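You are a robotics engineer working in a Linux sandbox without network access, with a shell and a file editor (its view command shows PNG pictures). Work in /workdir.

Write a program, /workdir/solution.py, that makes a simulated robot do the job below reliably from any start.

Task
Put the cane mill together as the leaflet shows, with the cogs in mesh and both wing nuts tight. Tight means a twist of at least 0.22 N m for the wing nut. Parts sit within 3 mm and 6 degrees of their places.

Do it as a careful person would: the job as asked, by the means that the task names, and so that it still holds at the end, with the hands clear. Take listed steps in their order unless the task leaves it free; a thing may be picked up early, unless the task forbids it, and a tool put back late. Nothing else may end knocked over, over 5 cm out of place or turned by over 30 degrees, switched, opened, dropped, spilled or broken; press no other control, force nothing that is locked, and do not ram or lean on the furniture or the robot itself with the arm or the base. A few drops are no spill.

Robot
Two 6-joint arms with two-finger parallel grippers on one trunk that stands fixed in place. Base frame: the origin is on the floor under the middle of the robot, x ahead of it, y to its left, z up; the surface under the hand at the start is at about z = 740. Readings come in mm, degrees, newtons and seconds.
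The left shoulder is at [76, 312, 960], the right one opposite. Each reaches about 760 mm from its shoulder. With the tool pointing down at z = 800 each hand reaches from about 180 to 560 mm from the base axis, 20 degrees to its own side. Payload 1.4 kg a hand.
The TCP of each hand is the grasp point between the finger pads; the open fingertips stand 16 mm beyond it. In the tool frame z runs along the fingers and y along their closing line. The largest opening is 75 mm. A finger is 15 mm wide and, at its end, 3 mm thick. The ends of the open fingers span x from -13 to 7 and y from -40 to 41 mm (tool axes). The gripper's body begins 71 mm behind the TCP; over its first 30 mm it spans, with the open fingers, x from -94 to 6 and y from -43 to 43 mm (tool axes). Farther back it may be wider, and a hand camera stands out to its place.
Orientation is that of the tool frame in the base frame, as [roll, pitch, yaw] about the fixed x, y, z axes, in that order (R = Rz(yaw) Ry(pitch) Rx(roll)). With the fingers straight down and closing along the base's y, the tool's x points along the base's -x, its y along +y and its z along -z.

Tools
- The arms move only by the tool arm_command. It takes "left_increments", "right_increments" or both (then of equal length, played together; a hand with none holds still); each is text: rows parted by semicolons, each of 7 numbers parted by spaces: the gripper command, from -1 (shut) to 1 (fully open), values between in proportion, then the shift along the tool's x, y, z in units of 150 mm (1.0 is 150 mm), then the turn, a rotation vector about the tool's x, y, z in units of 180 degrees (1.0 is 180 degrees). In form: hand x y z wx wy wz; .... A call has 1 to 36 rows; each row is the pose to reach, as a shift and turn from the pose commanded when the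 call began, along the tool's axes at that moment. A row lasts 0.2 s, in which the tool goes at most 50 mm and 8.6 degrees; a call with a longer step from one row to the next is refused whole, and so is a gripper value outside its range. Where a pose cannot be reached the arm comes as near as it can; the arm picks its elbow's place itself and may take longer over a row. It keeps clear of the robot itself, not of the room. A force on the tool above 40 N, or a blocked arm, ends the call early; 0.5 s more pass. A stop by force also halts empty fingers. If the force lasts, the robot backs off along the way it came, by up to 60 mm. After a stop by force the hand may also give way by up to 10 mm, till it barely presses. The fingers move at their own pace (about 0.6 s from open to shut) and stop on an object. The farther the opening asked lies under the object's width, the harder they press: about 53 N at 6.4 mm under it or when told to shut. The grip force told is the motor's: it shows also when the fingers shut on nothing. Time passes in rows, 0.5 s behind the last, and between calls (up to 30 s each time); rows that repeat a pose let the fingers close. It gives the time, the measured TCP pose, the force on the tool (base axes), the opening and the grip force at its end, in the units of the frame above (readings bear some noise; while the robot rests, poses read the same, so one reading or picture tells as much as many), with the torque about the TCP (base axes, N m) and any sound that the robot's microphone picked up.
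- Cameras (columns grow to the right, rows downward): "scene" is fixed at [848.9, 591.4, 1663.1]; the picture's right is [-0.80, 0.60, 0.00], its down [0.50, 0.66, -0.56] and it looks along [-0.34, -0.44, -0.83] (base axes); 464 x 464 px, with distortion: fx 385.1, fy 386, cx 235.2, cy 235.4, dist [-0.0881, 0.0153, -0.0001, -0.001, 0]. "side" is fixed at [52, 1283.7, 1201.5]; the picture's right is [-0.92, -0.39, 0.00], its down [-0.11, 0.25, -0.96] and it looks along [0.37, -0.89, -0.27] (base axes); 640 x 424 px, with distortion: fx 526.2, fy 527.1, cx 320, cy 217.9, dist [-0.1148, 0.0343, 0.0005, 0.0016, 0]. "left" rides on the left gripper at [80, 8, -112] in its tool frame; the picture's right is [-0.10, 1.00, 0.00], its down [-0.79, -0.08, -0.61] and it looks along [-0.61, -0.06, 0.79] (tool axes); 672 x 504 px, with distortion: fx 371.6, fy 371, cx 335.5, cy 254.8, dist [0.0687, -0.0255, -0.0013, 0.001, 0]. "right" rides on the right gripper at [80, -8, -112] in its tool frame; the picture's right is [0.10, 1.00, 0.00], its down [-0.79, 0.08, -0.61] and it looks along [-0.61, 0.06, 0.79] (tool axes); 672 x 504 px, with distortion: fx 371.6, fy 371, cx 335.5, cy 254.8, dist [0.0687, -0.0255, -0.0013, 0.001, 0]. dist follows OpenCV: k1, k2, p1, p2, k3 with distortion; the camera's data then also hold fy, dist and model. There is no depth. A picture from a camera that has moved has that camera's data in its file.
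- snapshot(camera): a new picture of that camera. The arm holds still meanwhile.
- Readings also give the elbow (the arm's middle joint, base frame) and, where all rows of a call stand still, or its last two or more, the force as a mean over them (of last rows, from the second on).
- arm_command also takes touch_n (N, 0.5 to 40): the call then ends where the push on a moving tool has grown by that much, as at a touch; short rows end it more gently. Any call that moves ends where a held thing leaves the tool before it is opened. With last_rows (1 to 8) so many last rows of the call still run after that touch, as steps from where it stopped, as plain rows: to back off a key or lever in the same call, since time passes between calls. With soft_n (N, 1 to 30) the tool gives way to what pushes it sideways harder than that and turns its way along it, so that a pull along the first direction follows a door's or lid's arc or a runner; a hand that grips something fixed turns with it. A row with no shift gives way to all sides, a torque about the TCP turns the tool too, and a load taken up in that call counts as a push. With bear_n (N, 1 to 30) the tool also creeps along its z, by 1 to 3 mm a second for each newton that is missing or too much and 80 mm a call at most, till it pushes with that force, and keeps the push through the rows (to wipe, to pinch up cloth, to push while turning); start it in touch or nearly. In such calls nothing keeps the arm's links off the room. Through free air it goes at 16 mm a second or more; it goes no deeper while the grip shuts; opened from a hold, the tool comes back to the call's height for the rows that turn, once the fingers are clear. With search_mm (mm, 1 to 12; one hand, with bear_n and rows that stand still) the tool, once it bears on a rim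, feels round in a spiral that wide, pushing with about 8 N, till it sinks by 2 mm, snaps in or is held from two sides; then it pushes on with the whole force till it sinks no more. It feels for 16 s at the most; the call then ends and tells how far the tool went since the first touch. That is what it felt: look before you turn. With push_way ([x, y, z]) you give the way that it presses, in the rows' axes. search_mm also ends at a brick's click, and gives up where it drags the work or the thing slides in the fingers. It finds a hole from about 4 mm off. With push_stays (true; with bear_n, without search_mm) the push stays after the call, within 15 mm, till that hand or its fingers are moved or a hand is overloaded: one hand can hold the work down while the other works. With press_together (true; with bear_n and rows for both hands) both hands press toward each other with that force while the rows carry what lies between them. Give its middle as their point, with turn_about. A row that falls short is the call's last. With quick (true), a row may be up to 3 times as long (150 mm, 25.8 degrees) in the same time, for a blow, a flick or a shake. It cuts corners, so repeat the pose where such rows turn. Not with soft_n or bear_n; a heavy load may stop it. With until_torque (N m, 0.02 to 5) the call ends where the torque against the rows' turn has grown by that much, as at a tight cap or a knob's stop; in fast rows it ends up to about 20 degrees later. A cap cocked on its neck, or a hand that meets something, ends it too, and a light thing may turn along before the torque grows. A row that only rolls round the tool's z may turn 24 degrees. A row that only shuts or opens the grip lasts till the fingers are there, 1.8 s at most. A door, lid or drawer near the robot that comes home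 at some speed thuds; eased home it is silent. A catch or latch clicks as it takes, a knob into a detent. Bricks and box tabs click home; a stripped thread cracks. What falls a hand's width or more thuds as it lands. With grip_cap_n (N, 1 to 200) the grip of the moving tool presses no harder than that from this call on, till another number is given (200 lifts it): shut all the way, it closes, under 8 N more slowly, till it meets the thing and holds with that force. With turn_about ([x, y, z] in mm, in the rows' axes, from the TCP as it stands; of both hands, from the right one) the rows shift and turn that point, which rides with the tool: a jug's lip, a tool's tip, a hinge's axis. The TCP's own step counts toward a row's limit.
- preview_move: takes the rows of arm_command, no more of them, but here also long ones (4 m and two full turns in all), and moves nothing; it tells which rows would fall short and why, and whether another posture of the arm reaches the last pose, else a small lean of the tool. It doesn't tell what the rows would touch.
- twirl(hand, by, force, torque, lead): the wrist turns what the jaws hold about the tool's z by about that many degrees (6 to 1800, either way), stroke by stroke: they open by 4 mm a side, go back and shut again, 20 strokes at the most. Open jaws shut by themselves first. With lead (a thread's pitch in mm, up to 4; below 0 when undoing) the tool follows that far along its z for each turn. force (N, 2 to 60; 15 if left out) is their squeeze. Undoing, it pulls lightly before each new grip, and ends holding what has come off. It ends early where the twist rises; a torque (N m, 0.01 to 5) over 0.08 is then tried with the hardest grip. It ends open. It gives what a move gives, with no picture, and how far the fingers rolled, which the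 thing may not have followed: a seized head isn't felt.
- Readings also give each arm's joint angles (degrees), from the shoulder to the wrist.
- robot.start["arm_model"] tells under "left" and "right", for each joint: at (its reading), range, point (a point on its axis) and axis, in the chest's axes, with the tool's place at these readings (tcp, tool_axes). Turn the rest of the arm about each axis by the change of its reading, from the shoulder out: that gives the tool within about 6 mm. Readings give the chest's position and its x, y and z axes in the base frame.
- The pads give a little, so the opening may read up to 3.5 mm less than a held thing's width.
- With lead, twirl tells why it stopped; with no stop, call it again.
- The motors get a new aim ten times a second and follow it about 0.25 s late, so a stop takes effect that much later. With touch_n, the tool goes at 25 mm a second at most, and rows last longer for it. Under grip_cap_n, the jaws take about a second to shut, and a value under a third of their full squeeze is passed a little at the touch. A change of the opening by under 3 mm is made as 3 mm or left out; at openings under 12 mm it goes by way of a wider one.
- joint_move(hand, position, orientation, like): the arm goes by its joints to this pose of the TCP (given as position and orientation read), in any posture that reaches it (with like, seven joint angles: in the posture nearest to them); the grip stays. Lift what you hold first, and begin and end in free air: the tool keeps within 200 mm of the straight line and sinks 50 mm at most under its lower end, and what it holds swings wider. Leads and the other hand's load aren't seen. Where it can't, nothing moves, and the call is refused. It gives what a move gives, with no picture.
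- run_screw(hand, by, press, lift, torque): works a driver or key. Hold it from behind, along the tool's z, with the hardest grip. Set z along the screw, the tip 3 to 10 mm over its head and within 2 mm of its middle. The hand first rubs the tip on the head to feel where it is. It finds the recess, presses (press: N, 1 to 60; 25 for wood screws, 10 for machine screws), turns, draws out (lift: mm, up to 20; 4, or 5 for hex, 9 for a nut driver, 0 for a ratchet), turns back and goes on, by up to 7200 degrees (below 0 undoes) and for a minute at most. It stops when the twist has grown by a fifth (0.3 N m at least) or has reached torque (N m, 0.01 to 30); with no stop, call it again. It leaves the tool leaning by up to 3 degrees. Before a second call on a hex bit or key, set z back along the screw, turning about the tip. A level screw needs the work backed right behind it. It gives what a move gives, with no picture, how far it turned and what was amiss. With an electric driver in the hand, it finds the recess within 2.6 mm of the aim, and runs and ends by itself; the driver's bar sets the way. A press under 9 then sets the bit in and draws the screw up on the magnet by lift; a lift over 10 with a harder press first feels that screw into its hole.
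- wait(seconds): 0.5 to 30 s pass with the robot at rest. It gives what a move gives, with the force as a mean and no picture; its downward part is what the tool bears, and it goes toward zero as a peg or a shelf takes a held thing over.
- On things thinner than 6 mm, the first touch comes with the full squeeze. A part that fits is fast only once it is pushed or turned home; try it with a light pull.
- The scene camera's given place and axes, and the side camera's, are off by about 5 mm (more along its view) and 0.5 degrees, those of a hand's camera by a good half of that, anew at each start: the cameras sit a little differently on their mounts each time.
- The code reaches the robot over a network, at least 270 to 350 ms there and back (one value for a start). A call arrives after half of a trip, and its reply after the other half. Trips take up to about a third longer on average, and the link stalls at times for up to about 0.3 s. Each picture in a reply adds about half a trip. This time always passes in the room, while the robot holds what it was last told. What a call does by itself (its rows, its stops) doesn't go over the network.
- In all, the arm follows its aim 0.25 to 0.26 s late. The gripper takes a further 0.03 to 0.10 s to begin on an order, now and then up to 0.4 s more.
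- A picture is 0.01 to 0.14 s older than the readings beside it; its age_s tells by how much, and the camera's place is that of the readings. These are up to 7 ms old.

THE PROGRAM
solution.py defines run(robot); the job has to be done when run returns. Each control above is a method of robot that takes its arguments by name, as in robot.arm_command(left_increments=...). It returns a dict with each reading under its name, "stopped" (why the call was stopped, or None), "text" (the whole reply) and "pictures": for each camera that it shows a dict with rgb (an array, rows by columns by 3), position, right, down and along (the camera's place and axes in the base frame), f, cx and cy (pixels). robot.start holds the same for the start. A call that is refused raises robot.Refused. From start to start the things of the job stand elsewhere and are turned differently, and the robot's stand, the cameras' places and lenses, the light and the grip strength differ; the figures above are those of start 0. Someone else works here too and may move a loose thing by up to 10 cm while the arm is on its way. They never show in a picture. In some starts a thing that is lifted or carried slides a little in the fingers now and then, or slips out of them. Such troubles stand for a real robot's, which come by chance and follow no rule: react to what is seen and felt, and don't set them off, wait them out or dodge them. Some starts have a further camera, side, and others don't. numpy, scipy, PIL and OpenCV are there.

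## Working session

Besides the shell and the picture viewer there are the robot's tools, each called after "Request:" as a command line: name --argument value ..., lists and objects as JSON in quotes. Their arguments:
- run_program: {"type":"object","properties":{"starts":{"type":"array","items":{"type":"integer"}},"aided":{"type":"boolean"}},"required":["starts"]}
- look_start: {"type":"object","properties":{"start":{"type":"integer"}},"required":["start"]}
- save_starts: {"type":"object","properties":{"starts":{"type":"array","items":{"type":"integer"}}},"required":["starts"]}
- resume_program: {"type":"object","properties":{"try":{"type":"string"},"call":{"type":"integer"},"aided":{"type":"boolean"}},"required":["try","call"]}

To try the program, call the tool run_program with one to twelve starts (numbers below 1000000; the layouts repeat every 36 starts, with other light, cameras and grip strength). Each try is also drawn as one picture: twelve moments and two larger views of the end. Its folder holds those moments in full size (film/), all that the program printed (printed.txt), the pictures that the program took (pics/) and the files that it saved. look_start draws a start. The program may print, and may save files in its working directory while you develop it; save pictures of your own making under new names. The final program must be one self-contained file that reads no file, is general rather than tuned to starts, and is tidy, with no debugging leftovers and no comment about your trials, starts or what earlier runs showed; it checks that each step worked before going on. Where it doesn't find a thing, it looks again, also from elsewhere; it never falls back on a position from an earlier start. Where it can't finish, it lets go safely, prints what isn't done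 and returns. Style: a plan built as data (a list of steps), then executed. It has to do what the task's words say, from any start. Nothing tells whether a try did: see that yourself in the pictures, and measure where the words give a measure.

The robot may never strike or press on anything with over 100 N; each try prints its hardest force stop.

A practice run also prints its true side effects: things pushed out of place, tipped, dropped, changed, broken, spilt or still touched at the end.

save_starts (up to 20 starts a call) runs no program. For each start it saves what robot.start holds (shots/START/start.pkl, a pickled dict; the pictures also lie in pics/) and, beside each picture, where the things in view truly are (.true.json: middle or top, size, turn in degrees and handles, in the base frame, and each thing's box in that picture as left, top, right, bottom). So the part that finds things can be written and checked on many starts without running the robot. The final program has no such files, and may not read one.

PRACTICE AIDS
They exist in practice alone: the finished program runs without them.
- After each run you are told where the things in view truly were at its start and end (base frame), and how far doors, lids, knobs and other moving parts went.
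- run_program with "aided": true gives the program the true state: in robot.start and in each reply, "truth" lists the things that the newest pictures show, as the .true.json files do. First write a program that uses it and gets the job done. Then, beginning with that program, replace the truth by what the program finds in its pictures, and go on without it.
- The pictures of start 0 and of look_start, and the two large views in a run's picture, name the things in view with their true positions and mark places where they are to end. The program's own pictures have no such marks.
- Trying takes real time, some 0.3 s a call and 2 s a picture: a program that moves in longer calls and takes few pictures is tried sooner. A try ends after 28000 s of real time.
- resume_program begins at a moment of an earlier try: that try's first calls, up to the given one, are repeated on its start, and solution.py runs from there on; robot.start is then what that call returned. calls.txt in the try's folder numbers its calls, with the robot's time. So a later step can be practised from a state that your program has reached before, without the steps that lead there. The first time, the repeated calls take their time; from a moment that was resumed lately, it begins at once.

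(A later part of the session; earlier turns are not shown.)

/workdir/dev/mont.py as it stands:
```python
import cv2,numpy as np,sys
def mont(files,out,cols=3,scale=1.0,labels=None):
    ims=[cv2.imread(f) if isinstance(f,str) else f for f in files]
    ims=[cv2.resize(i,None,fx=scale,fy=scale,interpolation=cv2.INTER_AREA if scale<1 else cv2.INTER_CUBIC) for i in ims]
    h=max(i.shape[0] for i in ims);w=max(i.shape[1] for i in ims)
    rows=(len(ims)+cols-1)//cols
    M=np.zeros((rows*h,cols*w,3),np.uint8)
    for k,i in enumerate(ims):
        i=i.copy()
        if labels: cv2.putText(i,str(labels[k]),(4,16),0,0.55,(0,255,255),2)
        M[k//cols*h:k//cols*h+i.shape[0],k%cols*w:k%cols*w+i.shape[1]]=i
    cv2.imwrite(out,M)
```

View /workdir/dev/m1.png

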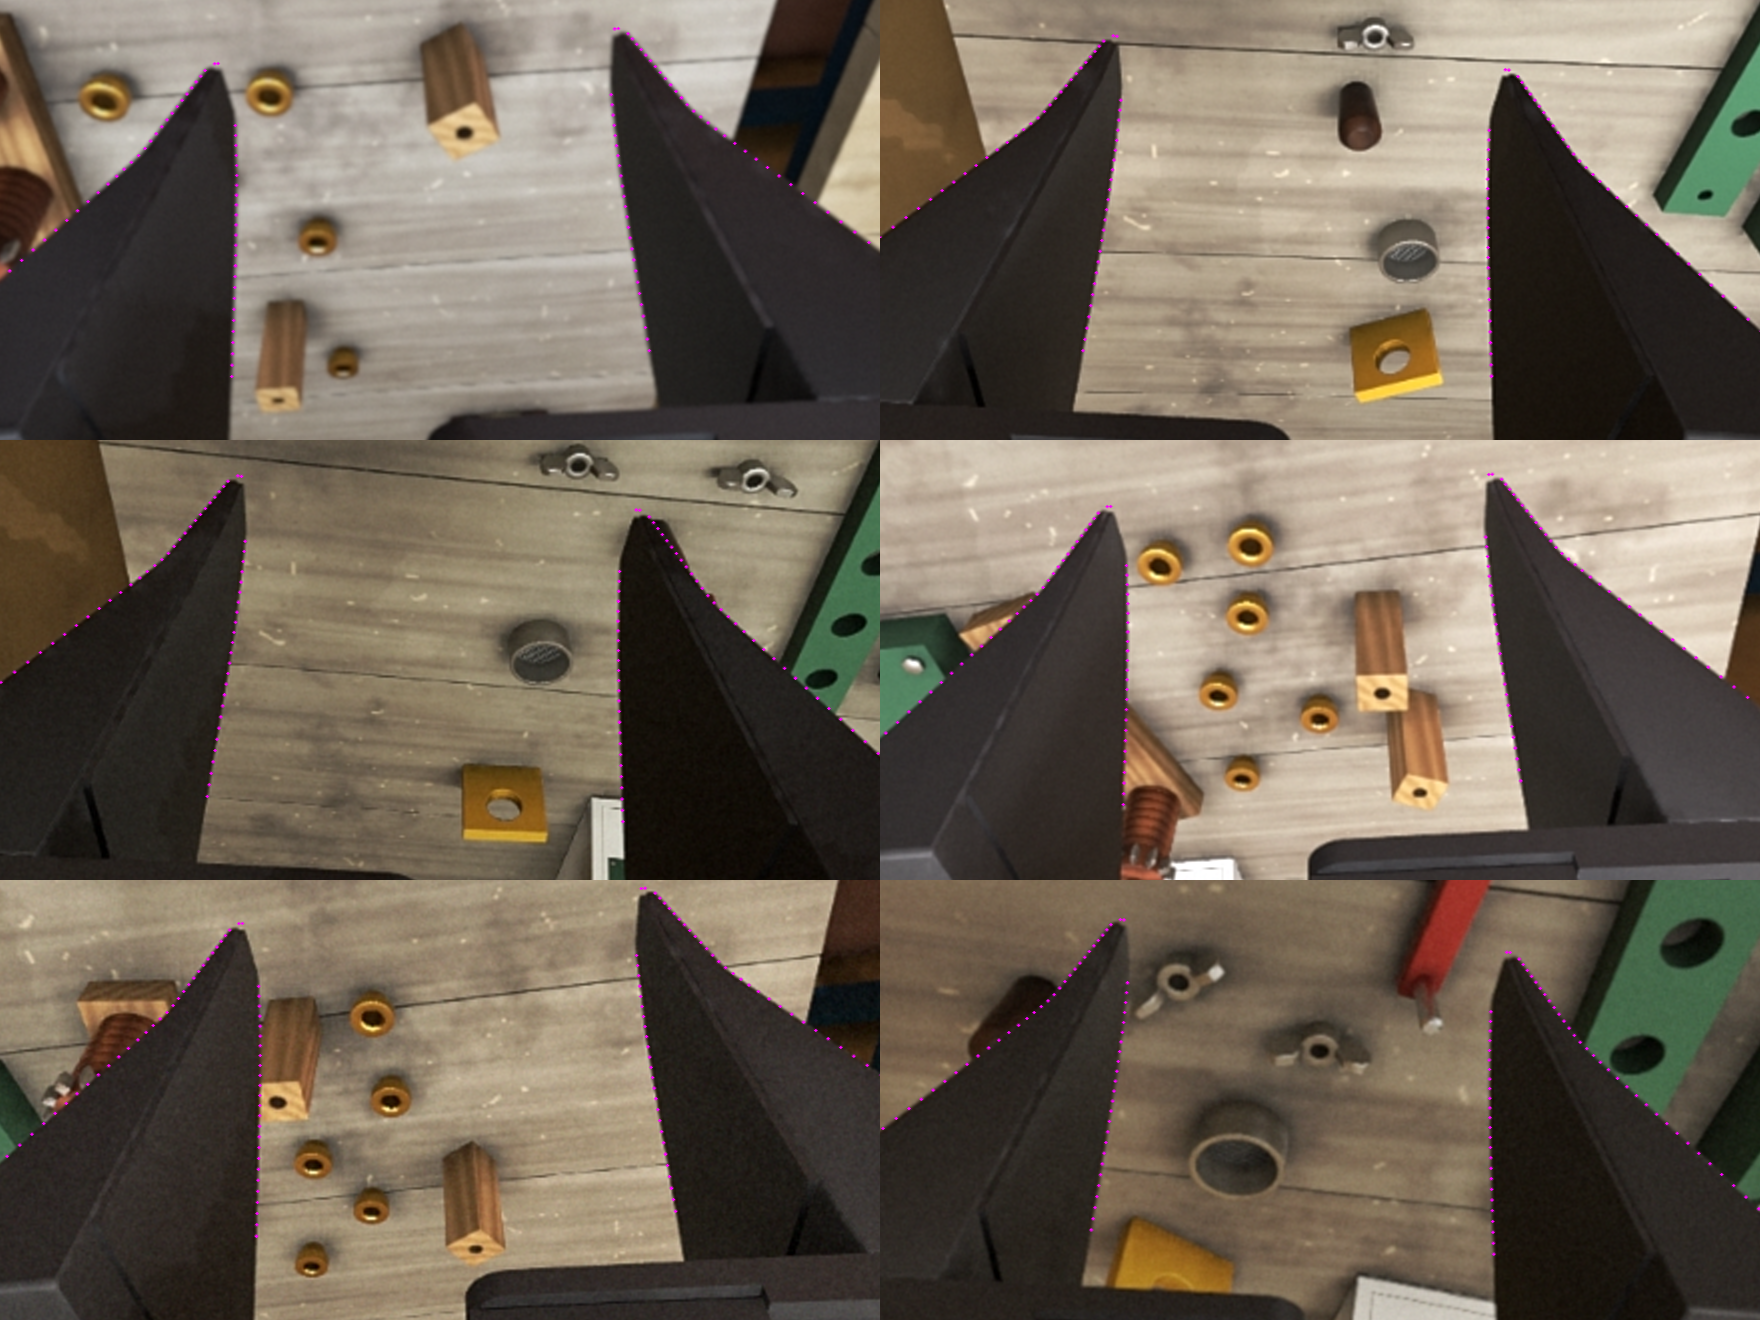

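```bash
cd /workdir; ls; ls src dev; cat src/a_head.py src/b_solids.py
```

```text
dev
pics
runs
shots
solution.py
src
start0
dev:
__pycache__
an1.py
bed.pkl
fitarm.py
fitbed.py
fitfinger.py
frame5.py
kin0.py
lib.py
m0.png
m1.png
m2.png
mont.py
sba.py
t1.py
views5.pkl
xp.py

src:
a_head.py
b_solids.py
d_vision.py
"""Assembles the cane mill with two arms, guided by the hand cameras.

Every part has a small solid model. Fitting the models' edges to pictures gives the places of
the parts and, against the fixed bed, the errors of the arms. Lengths are mm, angles degrees.
"""
import itertools

import cv2
import numpy as np
from scipy.spatial import ConvexHull
from scipy.spatial.transform import Rotation

cv2.setNumThreads(1)

# ---------------------------------------------------------------------------------- geometry

UP = np.array([0.0, 0.0, 1.0])


def vec(*values):
    return np.array(values, float)


def norm(v):
    return float(np.linalg.norm(v))


def wrap(angle, period=360.0):
    return (angle + period / 2) % period - period / 2


def rot_x(angle):
    c, s = np.cos(np.radians(angle)), np.sin(np.radians(angle))
    return np.array([[1.0, 0, 0], [0, c, -s], [0, s, c]])


def rot_y(angle):
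    c, s = np.cos(np.radians(angle)), np.sin(np.radians(angle))
    return np.array([[c, 0, s], [0, 1.0, 0], [-s, 0, c]])


def rot_z(angle):
    c, s = np.cos(np.radians(angle)), np.sin(np.radians(angle))
    return np.array([[c, -s, 0], [s, c, 0], [0, 0, 1.0]])


def turn(rotation_vector):
    return cv2.Rodrigues(np.radians(np.asarray(rotation_vector, float)))[0]


def turn_of(matrix):
    return Rotation.from_matrix(matrix).as_rotvec(degrees=True)


class Pose:
    """A place p and axes R; pose @ other chains two poses, pose(points) carries points."""

    def __init__(self, p=(0, 0, 0), R=np.eye(3)):
        self.p, self.R = np.array(p, float), np.array(R, float)

    def __matmul__(self, other):
        return Pose(self.p + self.R @ other.p, self.R @ other.R)

    def __call__(self, points):
        return np.asarray(points, float) @ self.R.T + self.p

    def inv(self):
        return Pose(-self.R.T @ self.p, self.R.T)

    def shifted(self, shift):
        return Pose(self.p + shift, self.R)

    def nudged(self, step):
        """Shifted by step[:3] and turned about its own place by step[3:], in the outer axes."""
        return Pose(self.p + step[:3], turn(step[3:]) @ self.R)

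    def minus(self, other):
        """The step that nudges other into this pose."""
        return np.r_[self.p - other.p, turn_of(self.R @ other.R.T)]

    def turned_about(self, point, matrix):
        return Pose(point + matrix @ (self.p - point), matrix @ self.R)

    @property
    def yaw(self):
        return float(np.degrees(np.arctan2(self.R[1, 0], self.R[0, 0])))

    @property
    def tilt(self):
        return float(np.degrees(np.arccos(np.clip(self.R[2, 2], -1, 1))))


def upright(x, y, z, yaw=0.0):
    return Pose((x, y, z), rot_z(yaw))


# ------------------------------------------------------------------------------ solid models

def spread(count):
    return (np.arange(count) + 0.5) / count


class Block:
    """A convex solid with flat faces. Edges that lie lower than floor are not looked for."""

    def __init__(self, corners, weight=1.0, floor=-np.inf, step=3.0):
        self.corners = np.array(corners, float)
        planes = ConvexHull(self.corners).equations
        self.planes = planes[np.unique(np.round(planes, 4) + 0.0, axis=0, return_index=True)[1]]
        on = np.abs(self.corners @ self.planes[:, :3].T + self.planes[:, 3]) < 1e-3
        points, tangents, faces = [np.zeros((0, 3))], [np.zeros((0, 3))], [np.zeros((0, 2), int)]
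        for i, j in itertools.combinations(range(len(self.corners)), 2):
            shared = np.flatnonzero(on[i] & on[j])
            a, b = self.corners[i], self.corners[j]
            if weight and len(shared) >= 2 and max(a[2], b[2]) > floor:
                count = max(1, int(norm(b - a) / step + 0.37))
                points.append(a + np.outer(spread(count), b - a))
                tangents.append(np.tile((b - a) / norm(b - a), (count, 1)))
                faces.append(np.tile(shared[:2], (count, 1)))
        self.points, self.tangents = np.vstack(points), np.vstack(tangents)
        self.faces, self.weight = np.vstack(faces), weight

    def edges(self, eye):
        facing = self.planes[:, :3] @ eye + self.planes[:, 3] > 0
        fronts = facing[self.faces].sum(1)
        return self.points, self.tangents, self.weight * np.choose(fronts, [0.0, 1.0, 0.6])


class Rim:
    """A level circle that shows as an edge and hides nothing, such as the mouth of a hole."""
    planes = corners = None

    def __init__(self, radius, z, at=(0, 0), weight=1.0, step=2.0, faces_up=True):
        angles = 2 * np.pi * spread(int(np.clip(2 * np.pi * radius / step + 0.37, 10, 60)))
        self.outward = np.c_[np.cos(angles), np.sin(angles), 0 * angles]
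        self.points = self.outward * radius + (*at, z)
        self.tangents = np.cross(UP, self.outward)
        self.weight, self.sense = weight, 1 if faces_up else -1

    def edges(self, eye):
        seen = self.sense * (eye[2] - self.points[0, 2]) > 0
        return self.points, self.tangents, np.full(len(self.points), self.weight * seen)


class Wire:
    """A bent line that shows as an edge from everywhere and hides nothing."""
    planes = corners = None

    def __init__(self, bends, weight=1.0, step=2.0):
        points, tangents = [], []
        for a, b in zip(np.array(bends[:-1], float), np.array(bends[1:], float)):
            count = max(2, int(norm(b - a) / step + 0.37))
            points.append(a + np.outer(spread(count), b - a))
            tangents.append(np.tile((b - a) / norm(b - a), (count, 1)))
        self.points, self.tangents, self.weight = np.vstack(points), np.vstack(tangents), weight

    def edges(self, eye):
        return self.points, self.tangents, np.full(len(self.points), self.weight)


class Round:
    """An upright cylinder or cone; weights are those of its lower rim, outline and upper rim."""

    def __init__(self, radius, low, high, at=(0, 0), top_radius=None, weights=(0, 1, 1), step=2.5):
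        self.radii = vec(radius, top_radius or radius)
        self.low, self.high, self.at, self.weights = low, high, vec(*at, 0), weights
        self.rims = [Rim(r, z, at, step=step) for r, z in zip(self.radii, (low, high))]
        self.slope = (self.radii[0] - self.radii[1]) / (high - low)
        self.levels = spread(max(1, int((high - low) / step + 0.37)))
        angles = 2 * np.pi * spread(12)
        ring = np.c_[np.cos(angles), np.sin(angles), 0 * angles]
        self.corners = np.vstack([self.at + ring * r + z * UP for r, z in zip(self.radii, (low, high))])
        normals = (ring + self.slope * UP) / np.hypot(1, self.slope)
        offsets = -np.einsum("ij,ij->i", normals, self.at + ring * radius * 0.966 + low * UP)
        self.planes = np.vstack([np.c_[normals, offsets], [0, 0, 1, -high], [0, 0, -1, low]])

    def edges(self, eye):
        found = []
        for rim, weight, sense in zip(self.rims, self.weights[::2], (-1, 1)):
            sight = eye - rim.points
            wall = np.einsum("ij,ij->i", rim.outward + self.slope * UP, sight) > 0
            fronts = wall.astype(int) + (sense * sight[:, 2] > 0)
            found.append((rim.points, rim.tangents, weight * np.choose(fronts, [0.0, 1.0, 0.6])))
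        sight = eye - self.at - self.low * UP
        cosine = (self.radii[0] - self.slope * sight[2]) / max(norm(sight[:2]), 1e-6)
        for sense in (-1, 1):
            angle = np.arctan2(sight[1], sight[0]) + sense * np.arccos(np.clip(cosine, -1, 1))
            out = vec(np.cos(angle), np.sin(angle), 0)
            a = self.at + out * self.radii[0] + self.low * UP
            b = self.at + out * self.radii[1] + self.high * UP
            count = len(self.levels)
            found.append((a + np.outer(self.levels, b - a), np.tile((b - a) / norm(b - a), (count, 1)),
                          np.full(count, self.weights[1] * (abs(cosine) < 1))))
        return [np.concatenate(column) for column in zip(*found)]


def box(xs, ys, zs, **options):
    return Block(list(itertools.product(xs, ys, zs)), **options)


class Model:
    """The shapes that make up one thing, in its own frame."""

    def __init__(self, *shapes):
        self.shapes = shapes
        self.solids = [shape for shape in shapes if shape.planes is not None]
        self.corners = np.vstack([solid.corners for solid in self.solids])
        most = max(len(solid.planes) for solid in self.solids)
        self.planes = np.array([np.resize(solid.planes, (most, 4)) for solid in self.solids])
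        self.middle = (self.corners.min(0) + self.corners.max(0)) / 2
        self.radius = np.linalg.norm(self.corners - self.middle, axis=1).max()

    def edges(self, eye):
        """Points, tangents and weights of the edges that face an eye."""
        return [np.concatenate(column) for column in zip(*(s.edges(eye) for s in self.shapes))]

    def hides(self, eye, points, grown=-0.25):
        """Which points lie in or behind this thing, seen from the eye."""
        rays = points - eye
        share = np.clip(rays @ (self.middle - eye) / np.einsum("ij,ij->i", rays, rays), 0, 1)
        hidden = np.linalg.norm(eye + rays * share[:, None] - self.middle, axis=1) < self.radius + 3
        if hidden.any():
            outside = (self.planes[..., :3] @ eye + self.planes[..., 3] - grown)[..., None]
            rate = self.planes[..., :3] @ rays[hidden].T
            cross = -outside / np.where(np.abs(rate) < 1e-9, 1e-9, rate)
            enter = np.where(rate <= -1e-9, cross, 0).max(1)
            leave = np.where(rate > -1e-9, cross, 1).min(1)
            hidden[hidden] = (np.maximum(enter, 0) < np.minimum(leave, 1)).any(0)
        return hidden

    def gaps(self, points):
        """How far each point lies outside this thing (a little less near its corners)."""
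        return (self.planes[..., :3] @ points.T + self.planes[..., 3:]).max(1).min(0)
```

```bash
cd /workdir; cat src/d_vision.py dev/lib.py dev/kin0.py dev/xp.py
```

```text
# ---------------------------------------------------------------------------------- pictures

def sample(image, uv):
    """The image's values at the places uv (any shape that ends in 2)."""
    flat = np.asarray(uv, np.float32).reshape(-1, 2)
    width = 1024
    grid = np.resize(flat, (len(flat) // width + 1, width, 2))
    values = cv2.remap(image, grid, None, cv2.INTER_LINEAR, borderMode=cv2.BORDER_REPLICATE)
    return values.reshape(-1, *image.shape[2:])[:len(flat)].reshape(uv.shape[:-1] + image.shape[2:])


class View:
    """A picture, its lens and the pose of its camera (x right, y down, z along)."""

    def __init__(self, picture):
        self.rgb = np.asarray(picture["rgb"])
        self.focal = vec(picture["f"], picture.get("fy", picture["f"]))
        self.centre = vec(picture["cx"], picture["cy"])
        self.dist = np.array(picture.get("dist", np.zeros(5)), float)
        u, _, v = np.linalg.svd(np.array([picture["right"], picture["down"], picture["along"]], float).T)
        self.pose = self.given = Pose(picture["position"], u @ v)
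        self.size = vec(*self.rgb.shape[1::-1])
        self.tone = cv2.GaussianBlur(self.rgb.astype(np.float32), (0, 0), 0.6)
        self.screens = []

    def project(self, points):
        """Pixels and depths of points."""
        local = (points - self.pose.p) @ self.pose.R
        depth = local[..., 2]
        x, y = np.moveaxis(np.clip(local[..., :2] / np.maximum(depth, 1)[..., None], -1.3, 1.3), -1, 0)
        k1, k2, p1, p2, k3 = self.dist
        r2 = x * x + y * y
        gain = 1 + r2 * (k1 + r2 * (k2 + r2 * k3))
        uv = np.stack([x * gain + 2 * p1 * x * y + p2 * (r2 + 2 * x * x),
                       y * gain + p1 * (r2 + 2 * y * y) + 2 * p2 * x * y], -1)
        return uv * self.focal + self.centre, depth

    def rays(self, uv):
        """Unit directions through pixels."""
        lens = np.array([[self.focal[0], 0, self.centre[0]], [0, self.focal[1], self.centre[1]], [0, 0, 1]])
        flat = cv2.undistortPoints(np.asarray(uv, float).reshape(-1, 1, 2), lens, self.dist)[:, 0]
        rays = np.c_[flat, np.ones(len(flat))] @ self.pose.R.T
        return rays / np.linalg.norm(rays, axis=1, keepdims=True)

    def on_level(self, uv, z):
        rays = self.rays(uv)
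        return self.pose.p + rays * ((z - self.pose.p[2]) / np.minimum(rays[:, 2], -1e-3))[:, None]

    def frames(self, points, margin=4):
        uv, depth = self.project(points)
        return (depth > 20) & (uv > margin).all(-1) & (uv < self.size - 1 - margin).all(-1)

    def shows(self, points, things=()):
        """Which points are in the picture and hidden neither by the things nor by a hand."""
        seen = self.frames(points)
        covers = [(thing.model, thing.pose, -0.25) for thing in things]
        for model, pose, grown in covers + [(m, self.pose @ p, g) for m, p, g in self.screens]:
            if seen.any():
                back = pose.inv()
                seen[seen] = ~model.hides(back(self.pose.p), back(points[seen]), grown)
        return seen

    def across(self, points, tangents):
        """Pixels of edge points, the edges' normals in the picture and the foreshortening."""
        uv, depth = self.project(points)
        along = self.project(points + 0.1 * tangents)[0] - uv
        length = np.maximum(np.linalg.norm(along, axis=-1, keepdims=True), 1e-9)
        return uv, along[..., ::-1] / length * (1, -1), length[..., 0] * depth * 10 / self.focal[0]

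    def edge_profiles(self, uv, normals, reach):
        """The strength of an edge at each half pixel within reach of the places uv."""
        offsets = np.arange(-reach - 1, reach + 1.01, 0.5)
        sideways = normals[:, ::-1] * (1, -1)
        grid = (uv[:, None, None] + offsets[:, None, None] * normals[:, None, None]
                + vec(-2, -1, 0, 1, 2)[:, None] * sideways[:, None, None])
        lines = sample(self.tone, grid).mean(2)
        slope = (lines[:, 4:] - lines[:, :-4]) * 0.25 + (lines[:, 3:-1] - lines[:, 1:-3]) * 0.5
        colour = slope - slope.mean(2, keepdims=True)
        gain = 6 / np.sqrt(lines.mean((1, 2)) + 6)[:, None]
        return offsets[2:-2], gain * np.sqrt((slope ** 2).mean(2) + 4 * (colour ** 2).mean(2))


class Thing:
    """A part or fixture: its kind, its model and where it is believed to be."""

    def __init__(self, kind, pose, model=None):
        self.kind, self.pose, self.model = kind, pose, model or MODELS[kind]
        self.fitted = False


def visible_edges(view, thing, scene):
    """The thing's edge points that the view shows, with tangents and weights, in its own frame."""
    points, tangents, weights = thing.model.edges(thing.pose.inv()(view.pose.p))
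    keep = weights > 0
    others = [other for other in scene if other is not thing]
    keep[keep] = view.shows(thing.pose(points[keep]), [thing] + others)
    return points[keep], tangents[keep], weights[keep]


def saturate(strength):
    return strength ** 2 / (strength ** 2 + 4.0 ** 2)


def match_edges(view, points, tangents, reach):
    """For model edge points, the likeliest picture edge: normals, offsets and confidences."""
    uv, normals, length = view.across(points, tangents)
    offsets, strength = view.edge_profiles(uv, normals, np.ceil(reach * 2 + 1))
    before, here, after = strength[:, :-2], strength[:, 1:-1], strength[:, 2:]
    peak = (here >= before) & (here > after)
    places = offsets[1:-1] + 0.25 * np.clip((before - after) / np.minimum(before - 2 * here + after, -1e-6), -1, 1)
    merit = peak * saturate(here) * here ** 0.25 * np.exp(-0.5 * (places / reach) ** 2)
    best = np.arange(len(uv)), merit.argmax(1)
    return uv, normals, places[best], peak[best] * saturate(here[best]) * np.minimum(1, 1.5 * length)


def edge_slopes(view, points, normals):
    """How many pixels each edge point moves across its edge per mm along the base's axes."""
    uv = view.project(points)[0]
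    return np.stack([np.einsum("ij,ij->i", view.project(points + 0.05 * axis)[0] - uv, normals)
                     for axis in np.eye(3)], 1) / 0.05


def step_slopes(slopes, points, pivot):
    """The same for a step (shift, turn) of a pose at the pivot."""
    return np.c_[slopes, np.cross(points - pivot, slopes) * np.pi / 180]


"""loads the source pieces as one namespace"""
import glob,sys,os
os.environ.setdefault('OPENBLAS_NUM_THREADS','1')
for _f in sorted(glob.glob('/workdir/src/[a-y]_*.py')): exec(compile(open(_f).read(),_f,'exec'),globals())
sys.path.insert(0,'/workdir/dev')
import pickle
from mont import mont
np.set_printoptions(suppress=True,linewidth=200,precision=2)
def overlay(view,things,scene=None,s=2,crop=None,cols=None,pad=25,size=None):
    allp=[]
    for t in things:
        p,tn,w=visible_edges(view,t,scene or things)
        allp.append(view.project(t.pose(p))[0])
    if crop=='auto':
        a=np.vstack(allp) if sum(map(len,allp)) else np.array([[300,200.]]);c=(a.min(0)+a.max(0))/2;r=(a.max(0)-a.min(0)).max()/2+pad;crop=(c[0]-r,c[1]-r,c[0]+r,c[1]+r)
    x0,y0,x1,y1=crop or (0,0,*view.size)
    if size: s=size/(x1-x0)
    M=np.array([[s,0,-x0*s],[0,s,-y0*s]],float)
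    im=cv2.warpAffine(np.ascontiguousarray(view.rgb[:,:,::-1]),M,(int(round((x1-x0)*s)),int(round((y1-y0)*s))),flags=cv2.INTER_CUBIC)
    for k,uv in enumerate(allp):
        for u in uv: cv2.circle(im,tuple(int(v) for v in (u-[x0,y0])*s*16),16,(cols or [(255,0,255),(255,255,0),(0,255,255)])[k%len(cols or 'abc')],-1,cv2.LINE_AA,4)
    return im
def dimfit(views,build,D,free,cams=None,reaches=(4,3,2,1.5,1,1,.8,.8),prior=3.0,camsig=(1,.2),verbose=True,poses=None):
    """build(D)->list of things (or build(D,i) per view); fits D[free] and camera poses"""
    P0=[v.pose for v in views];D0=dict(D);n=len(free);nc=len(views) if cams else 0
    for reach in reaches:
        T=build(D);Td=[build({**D,k:D[k]+1e-3}) for k in free]
        H=np.zeros((n+6*nc,)*2);g=np.zeros(n+6*nc);res=[]
        for i,v in enumerate(views):
            Ti=T[i] if isinstance(T[0],list) else T;Tdi=[x[i] if isinstance(T[0],list) else x for x in Td]
            for j,t in enumerate(Ti):
                if getattr(t,'passive',False):continue
                p,tn,w=t.model.edges(t.pose.inv()(v.pose.p));k=w>0;P=t.pose(p);k[k]=v.shows(P[k],Ti)
                if k.sum()<3:continue
                uv,nn,off,conf=match_edges(v,P[k],tn[k]@t.pose.R.T,reach);sl=edge_slopes(v,P[k],nn)
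                J=np.zeros((k.sum(),n+6*nc))
                for a,x in enumerate(Tdi):
                    p2=x[j].pose(x[j].model.edges(x[j].pose.inv()(v.pose.p))[0])
                    if len(p2)==len(P):
                        d=(p2[k]-P[k])/1e-3
                        if len(d) and abs(d).max()<20:J[:,a]=(d*sl).sum(1)
                if cams:J[:,n+6*i:n+6*i+6]=-step_slopes(sl,P[k],v.pose.p)
                W=w[k]*conf/(1+(off/(0.5*reach))**2)**2/0.5**2
                H+=J.T@(J*W[:,None]);g+=J.T@(W*off);res.append(off[conf>.5])
        pw=np.r_[np.full(n,prior**-2.),np.tile([camsig[0]**-2.]*3+[camsig[1]**-2.]*3,nc)]
        e=np.r_[[D[k]-D0[k] for k in free],np.ravel([v.pose.minus(p) for v,p in zip(views,P0)][:nc])]
        H+=np.diag(pw);d=np.linalg.solve(H,g-pw*e)
        for a,k in enumerate(free):D[k]+=d[a]
        for i in range(nc):views[i].pose=views[i].pose.nudged(d[n+6*i:n+6*i+6])
    sd=np.sqrt(np.diag(np.linalg.inv(H)))
    if verbose:print('med|res|',np.median(abs(np.concatenate(res))).round(3),' '.join(f'{k}={D[k]:.2f}({s:.2f})' for k,s in zip(free,sd)))
    return D
import numpy as np
from scipy.spatial.transform import Rotation as Rot
def R_of(o): return Rot.from_euler('xyz',o,degrees=True).as_matrix()
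def rz(a):
    a=np.radians(a);c,s=np.cos(a),np.sin(a);return np.array([[c,-s,0],[s,c,0],[0,0,1.]])
def ry(a):
    a=np.radians(a);c,s=np.cos(a),np.sin(a);return np.array([[c,0,s],[0,1.,0],[-s,0,c]])
def rx(a):
    a=np.radians(a);c,s=np.cos(a),np.sin(a);return np.array([[1.,0,0],[0,c,-s],[0,s,c]])
def ori(yaw=0,pitch=0,roll=0): return rz(yaw)@ry(-pitch)@np.diag([-1.,1,-1])@rz(roll)
SG={'left':1,'right':-1}
LO=np.array([-148,-88,2,-88,2,-118.]);HI=np.array([173,118,175,88,178,118.])
G=np.array([60,300,960,20,264,245,60,73.9,166.4,44.])
def fk(h,q,G=G):
    s=SG[h]
    R=rz(-s*q[0]);p=np.array([G[0],s*G[1],G[2]])+R@[G[3],0,0]
    R=R@ry(q[1]);p=p+R@[0,0,G[4]]
    R=R@ry(q[2]);p=p+R@[-G[6],0,G[5]]
    R=R@ry(q[3]);p=p+R@[0,0,G[7]]
    R=R@rx(-s*(q[4]-90))@rz(-s*q[5])
    return p+R@[G[9],0,G[8]],R
def ik(h,p,R):
    s=SG[h]
    w=np.asarray(p,float)-R@[G[9],0,G[8]]-[G[0],s*G[1],G[2]]
    a=np.degrees(np.arctan2(w[1],w[0]));M=rz(-a)@R;z=M[:,2]
    b=np.degrees(np.arcsin(np.clip(-z[1],-1,1)));phi=np.degrees(np.arctan2(z[0],z[2]))%360
    N=rx(-b)@ry(-phi)@M;c=np.degrees(np.arctan2(N[1,0],N[0,0]))
    r=np.hypot(w[0],w[1])-G[3]-G[7]*np.sin(np.radians(phi));zz=w[2]-G[7]*np.cos(np.radians(phi))
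    l1=G[4];l2=np.hypot(G[5],G[6]);d=np.hypot(r,zz)
    if d>=l1+l2: return None,d
    e=np.arccos((d*d-l1*l1-l2*l2)/(2*l1*l2))
    q2=np.degrees(np.arctan2(r,zz)-np.arctan2(l2*np.sin(e),l1+l2*np.cos(e)));q3=np.degrees(e+np.arctan2(G[6],G[5]))
    return np.array([-s*a,q2,q3,phi-q2-q3,90-s*b,-s*c]),d
def ok(h,p,R,m=3,dm=508):
    q,d=ik(h,p,R)
    return q is not None and d<dm and (q>LO+m).all() and (q<HI-m).all()
def jac(h,q):
    p,R=fk(h,q);J=np.zeros((6,6))
    for i in range(6):
        p2,R2=fk(h,q+np.eye(6)[i]*1e-3)
        J[:3,i]=(p2-p)/1e-3;J[3:,i]=Rot.from_matrix(R2@R.T).as_rotvec(degrees=True)/1e-3
    return J
import pickle,os,time,sys
from kin0 import *
BAND=np.array([0.2,1.15,0.9,0.7,0.68,0.7])
class Bot:
    def __init__(s,robot):
        s.r=robot;s.last=robot.start;s.log=[]
        s.cmd={h:(np.array(robot.start[h+'_position']),R_of(robot.start[h+'_orientation'])) for h in SG};s.g={h:1 for h in SG}
    def q(s,h): return ik(h,s.last[h+'_position'],R_of(s.last[h+'_orientation']))[0]
    def qc(s,h): return ik(h,*s.cmd[h])[0]
    def play(s,Q,tag=None,**kw):
        n=max(len(v) for v in Q.values());args={}
        for h,v in Q.items():
            v=list(v)+[v[-1]]*(n-len(v));p0,R0=s.cmd[h];P=[fk(h,q) for q in v]
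            args[h+'_increments']=';'.join(' '.join('%.6f'%x for x in [s.g[h],*(R0.T@(p-p0)/150),*(Rot.from_matrix(R0.T@R).as_rotvec(degrees=True)/180)]) for p,R in P)
            s.cmd[h]=P[-1]
        t=time.time();r=s.r.arm_command(**args,**kw);s.last=r
        for k in r:
            if 'reach' in k: print('!!',k,r[k])
        if r['stopped']:print('stopped',r['stopped'])
        s.log.append(('move',tag,Q,{k:v for k,v in r.items() if k not in('pictures','truth')},time.time()-t))
        return r
    def path(s,h,b):
        a=s.qc(h)
        for n in range(1,34):
            Q=[a+(b-a)*k/n for k in range(n+1)];P=[fk(h,q) for q in Q]
            if all(np.linalg.norm(x[0]-y[0])<40 and Rot.from_matrix(x[1].T@y[1]).magnitude()<np.radians(7) for x,y in zip(P,P[1:])):break
        return Q[1:]
    def go(s,T,**kw): return s.play({h:s.path(h,ik(h,*t)[0]) for h,t in T.items()},**kw)
    def snap(s,h,tag=None):
        t=time.time();r=s.r.snapshot(camera=h)
        s.log.append(('snap',h,r['pictures'][h],{k:v for k,v in s.last.items() if k not in('pictures','truth','text')},time.time()-t,tag))
    def save(s): pickle.dump(s.log,open('log.pkl','wb'))
```

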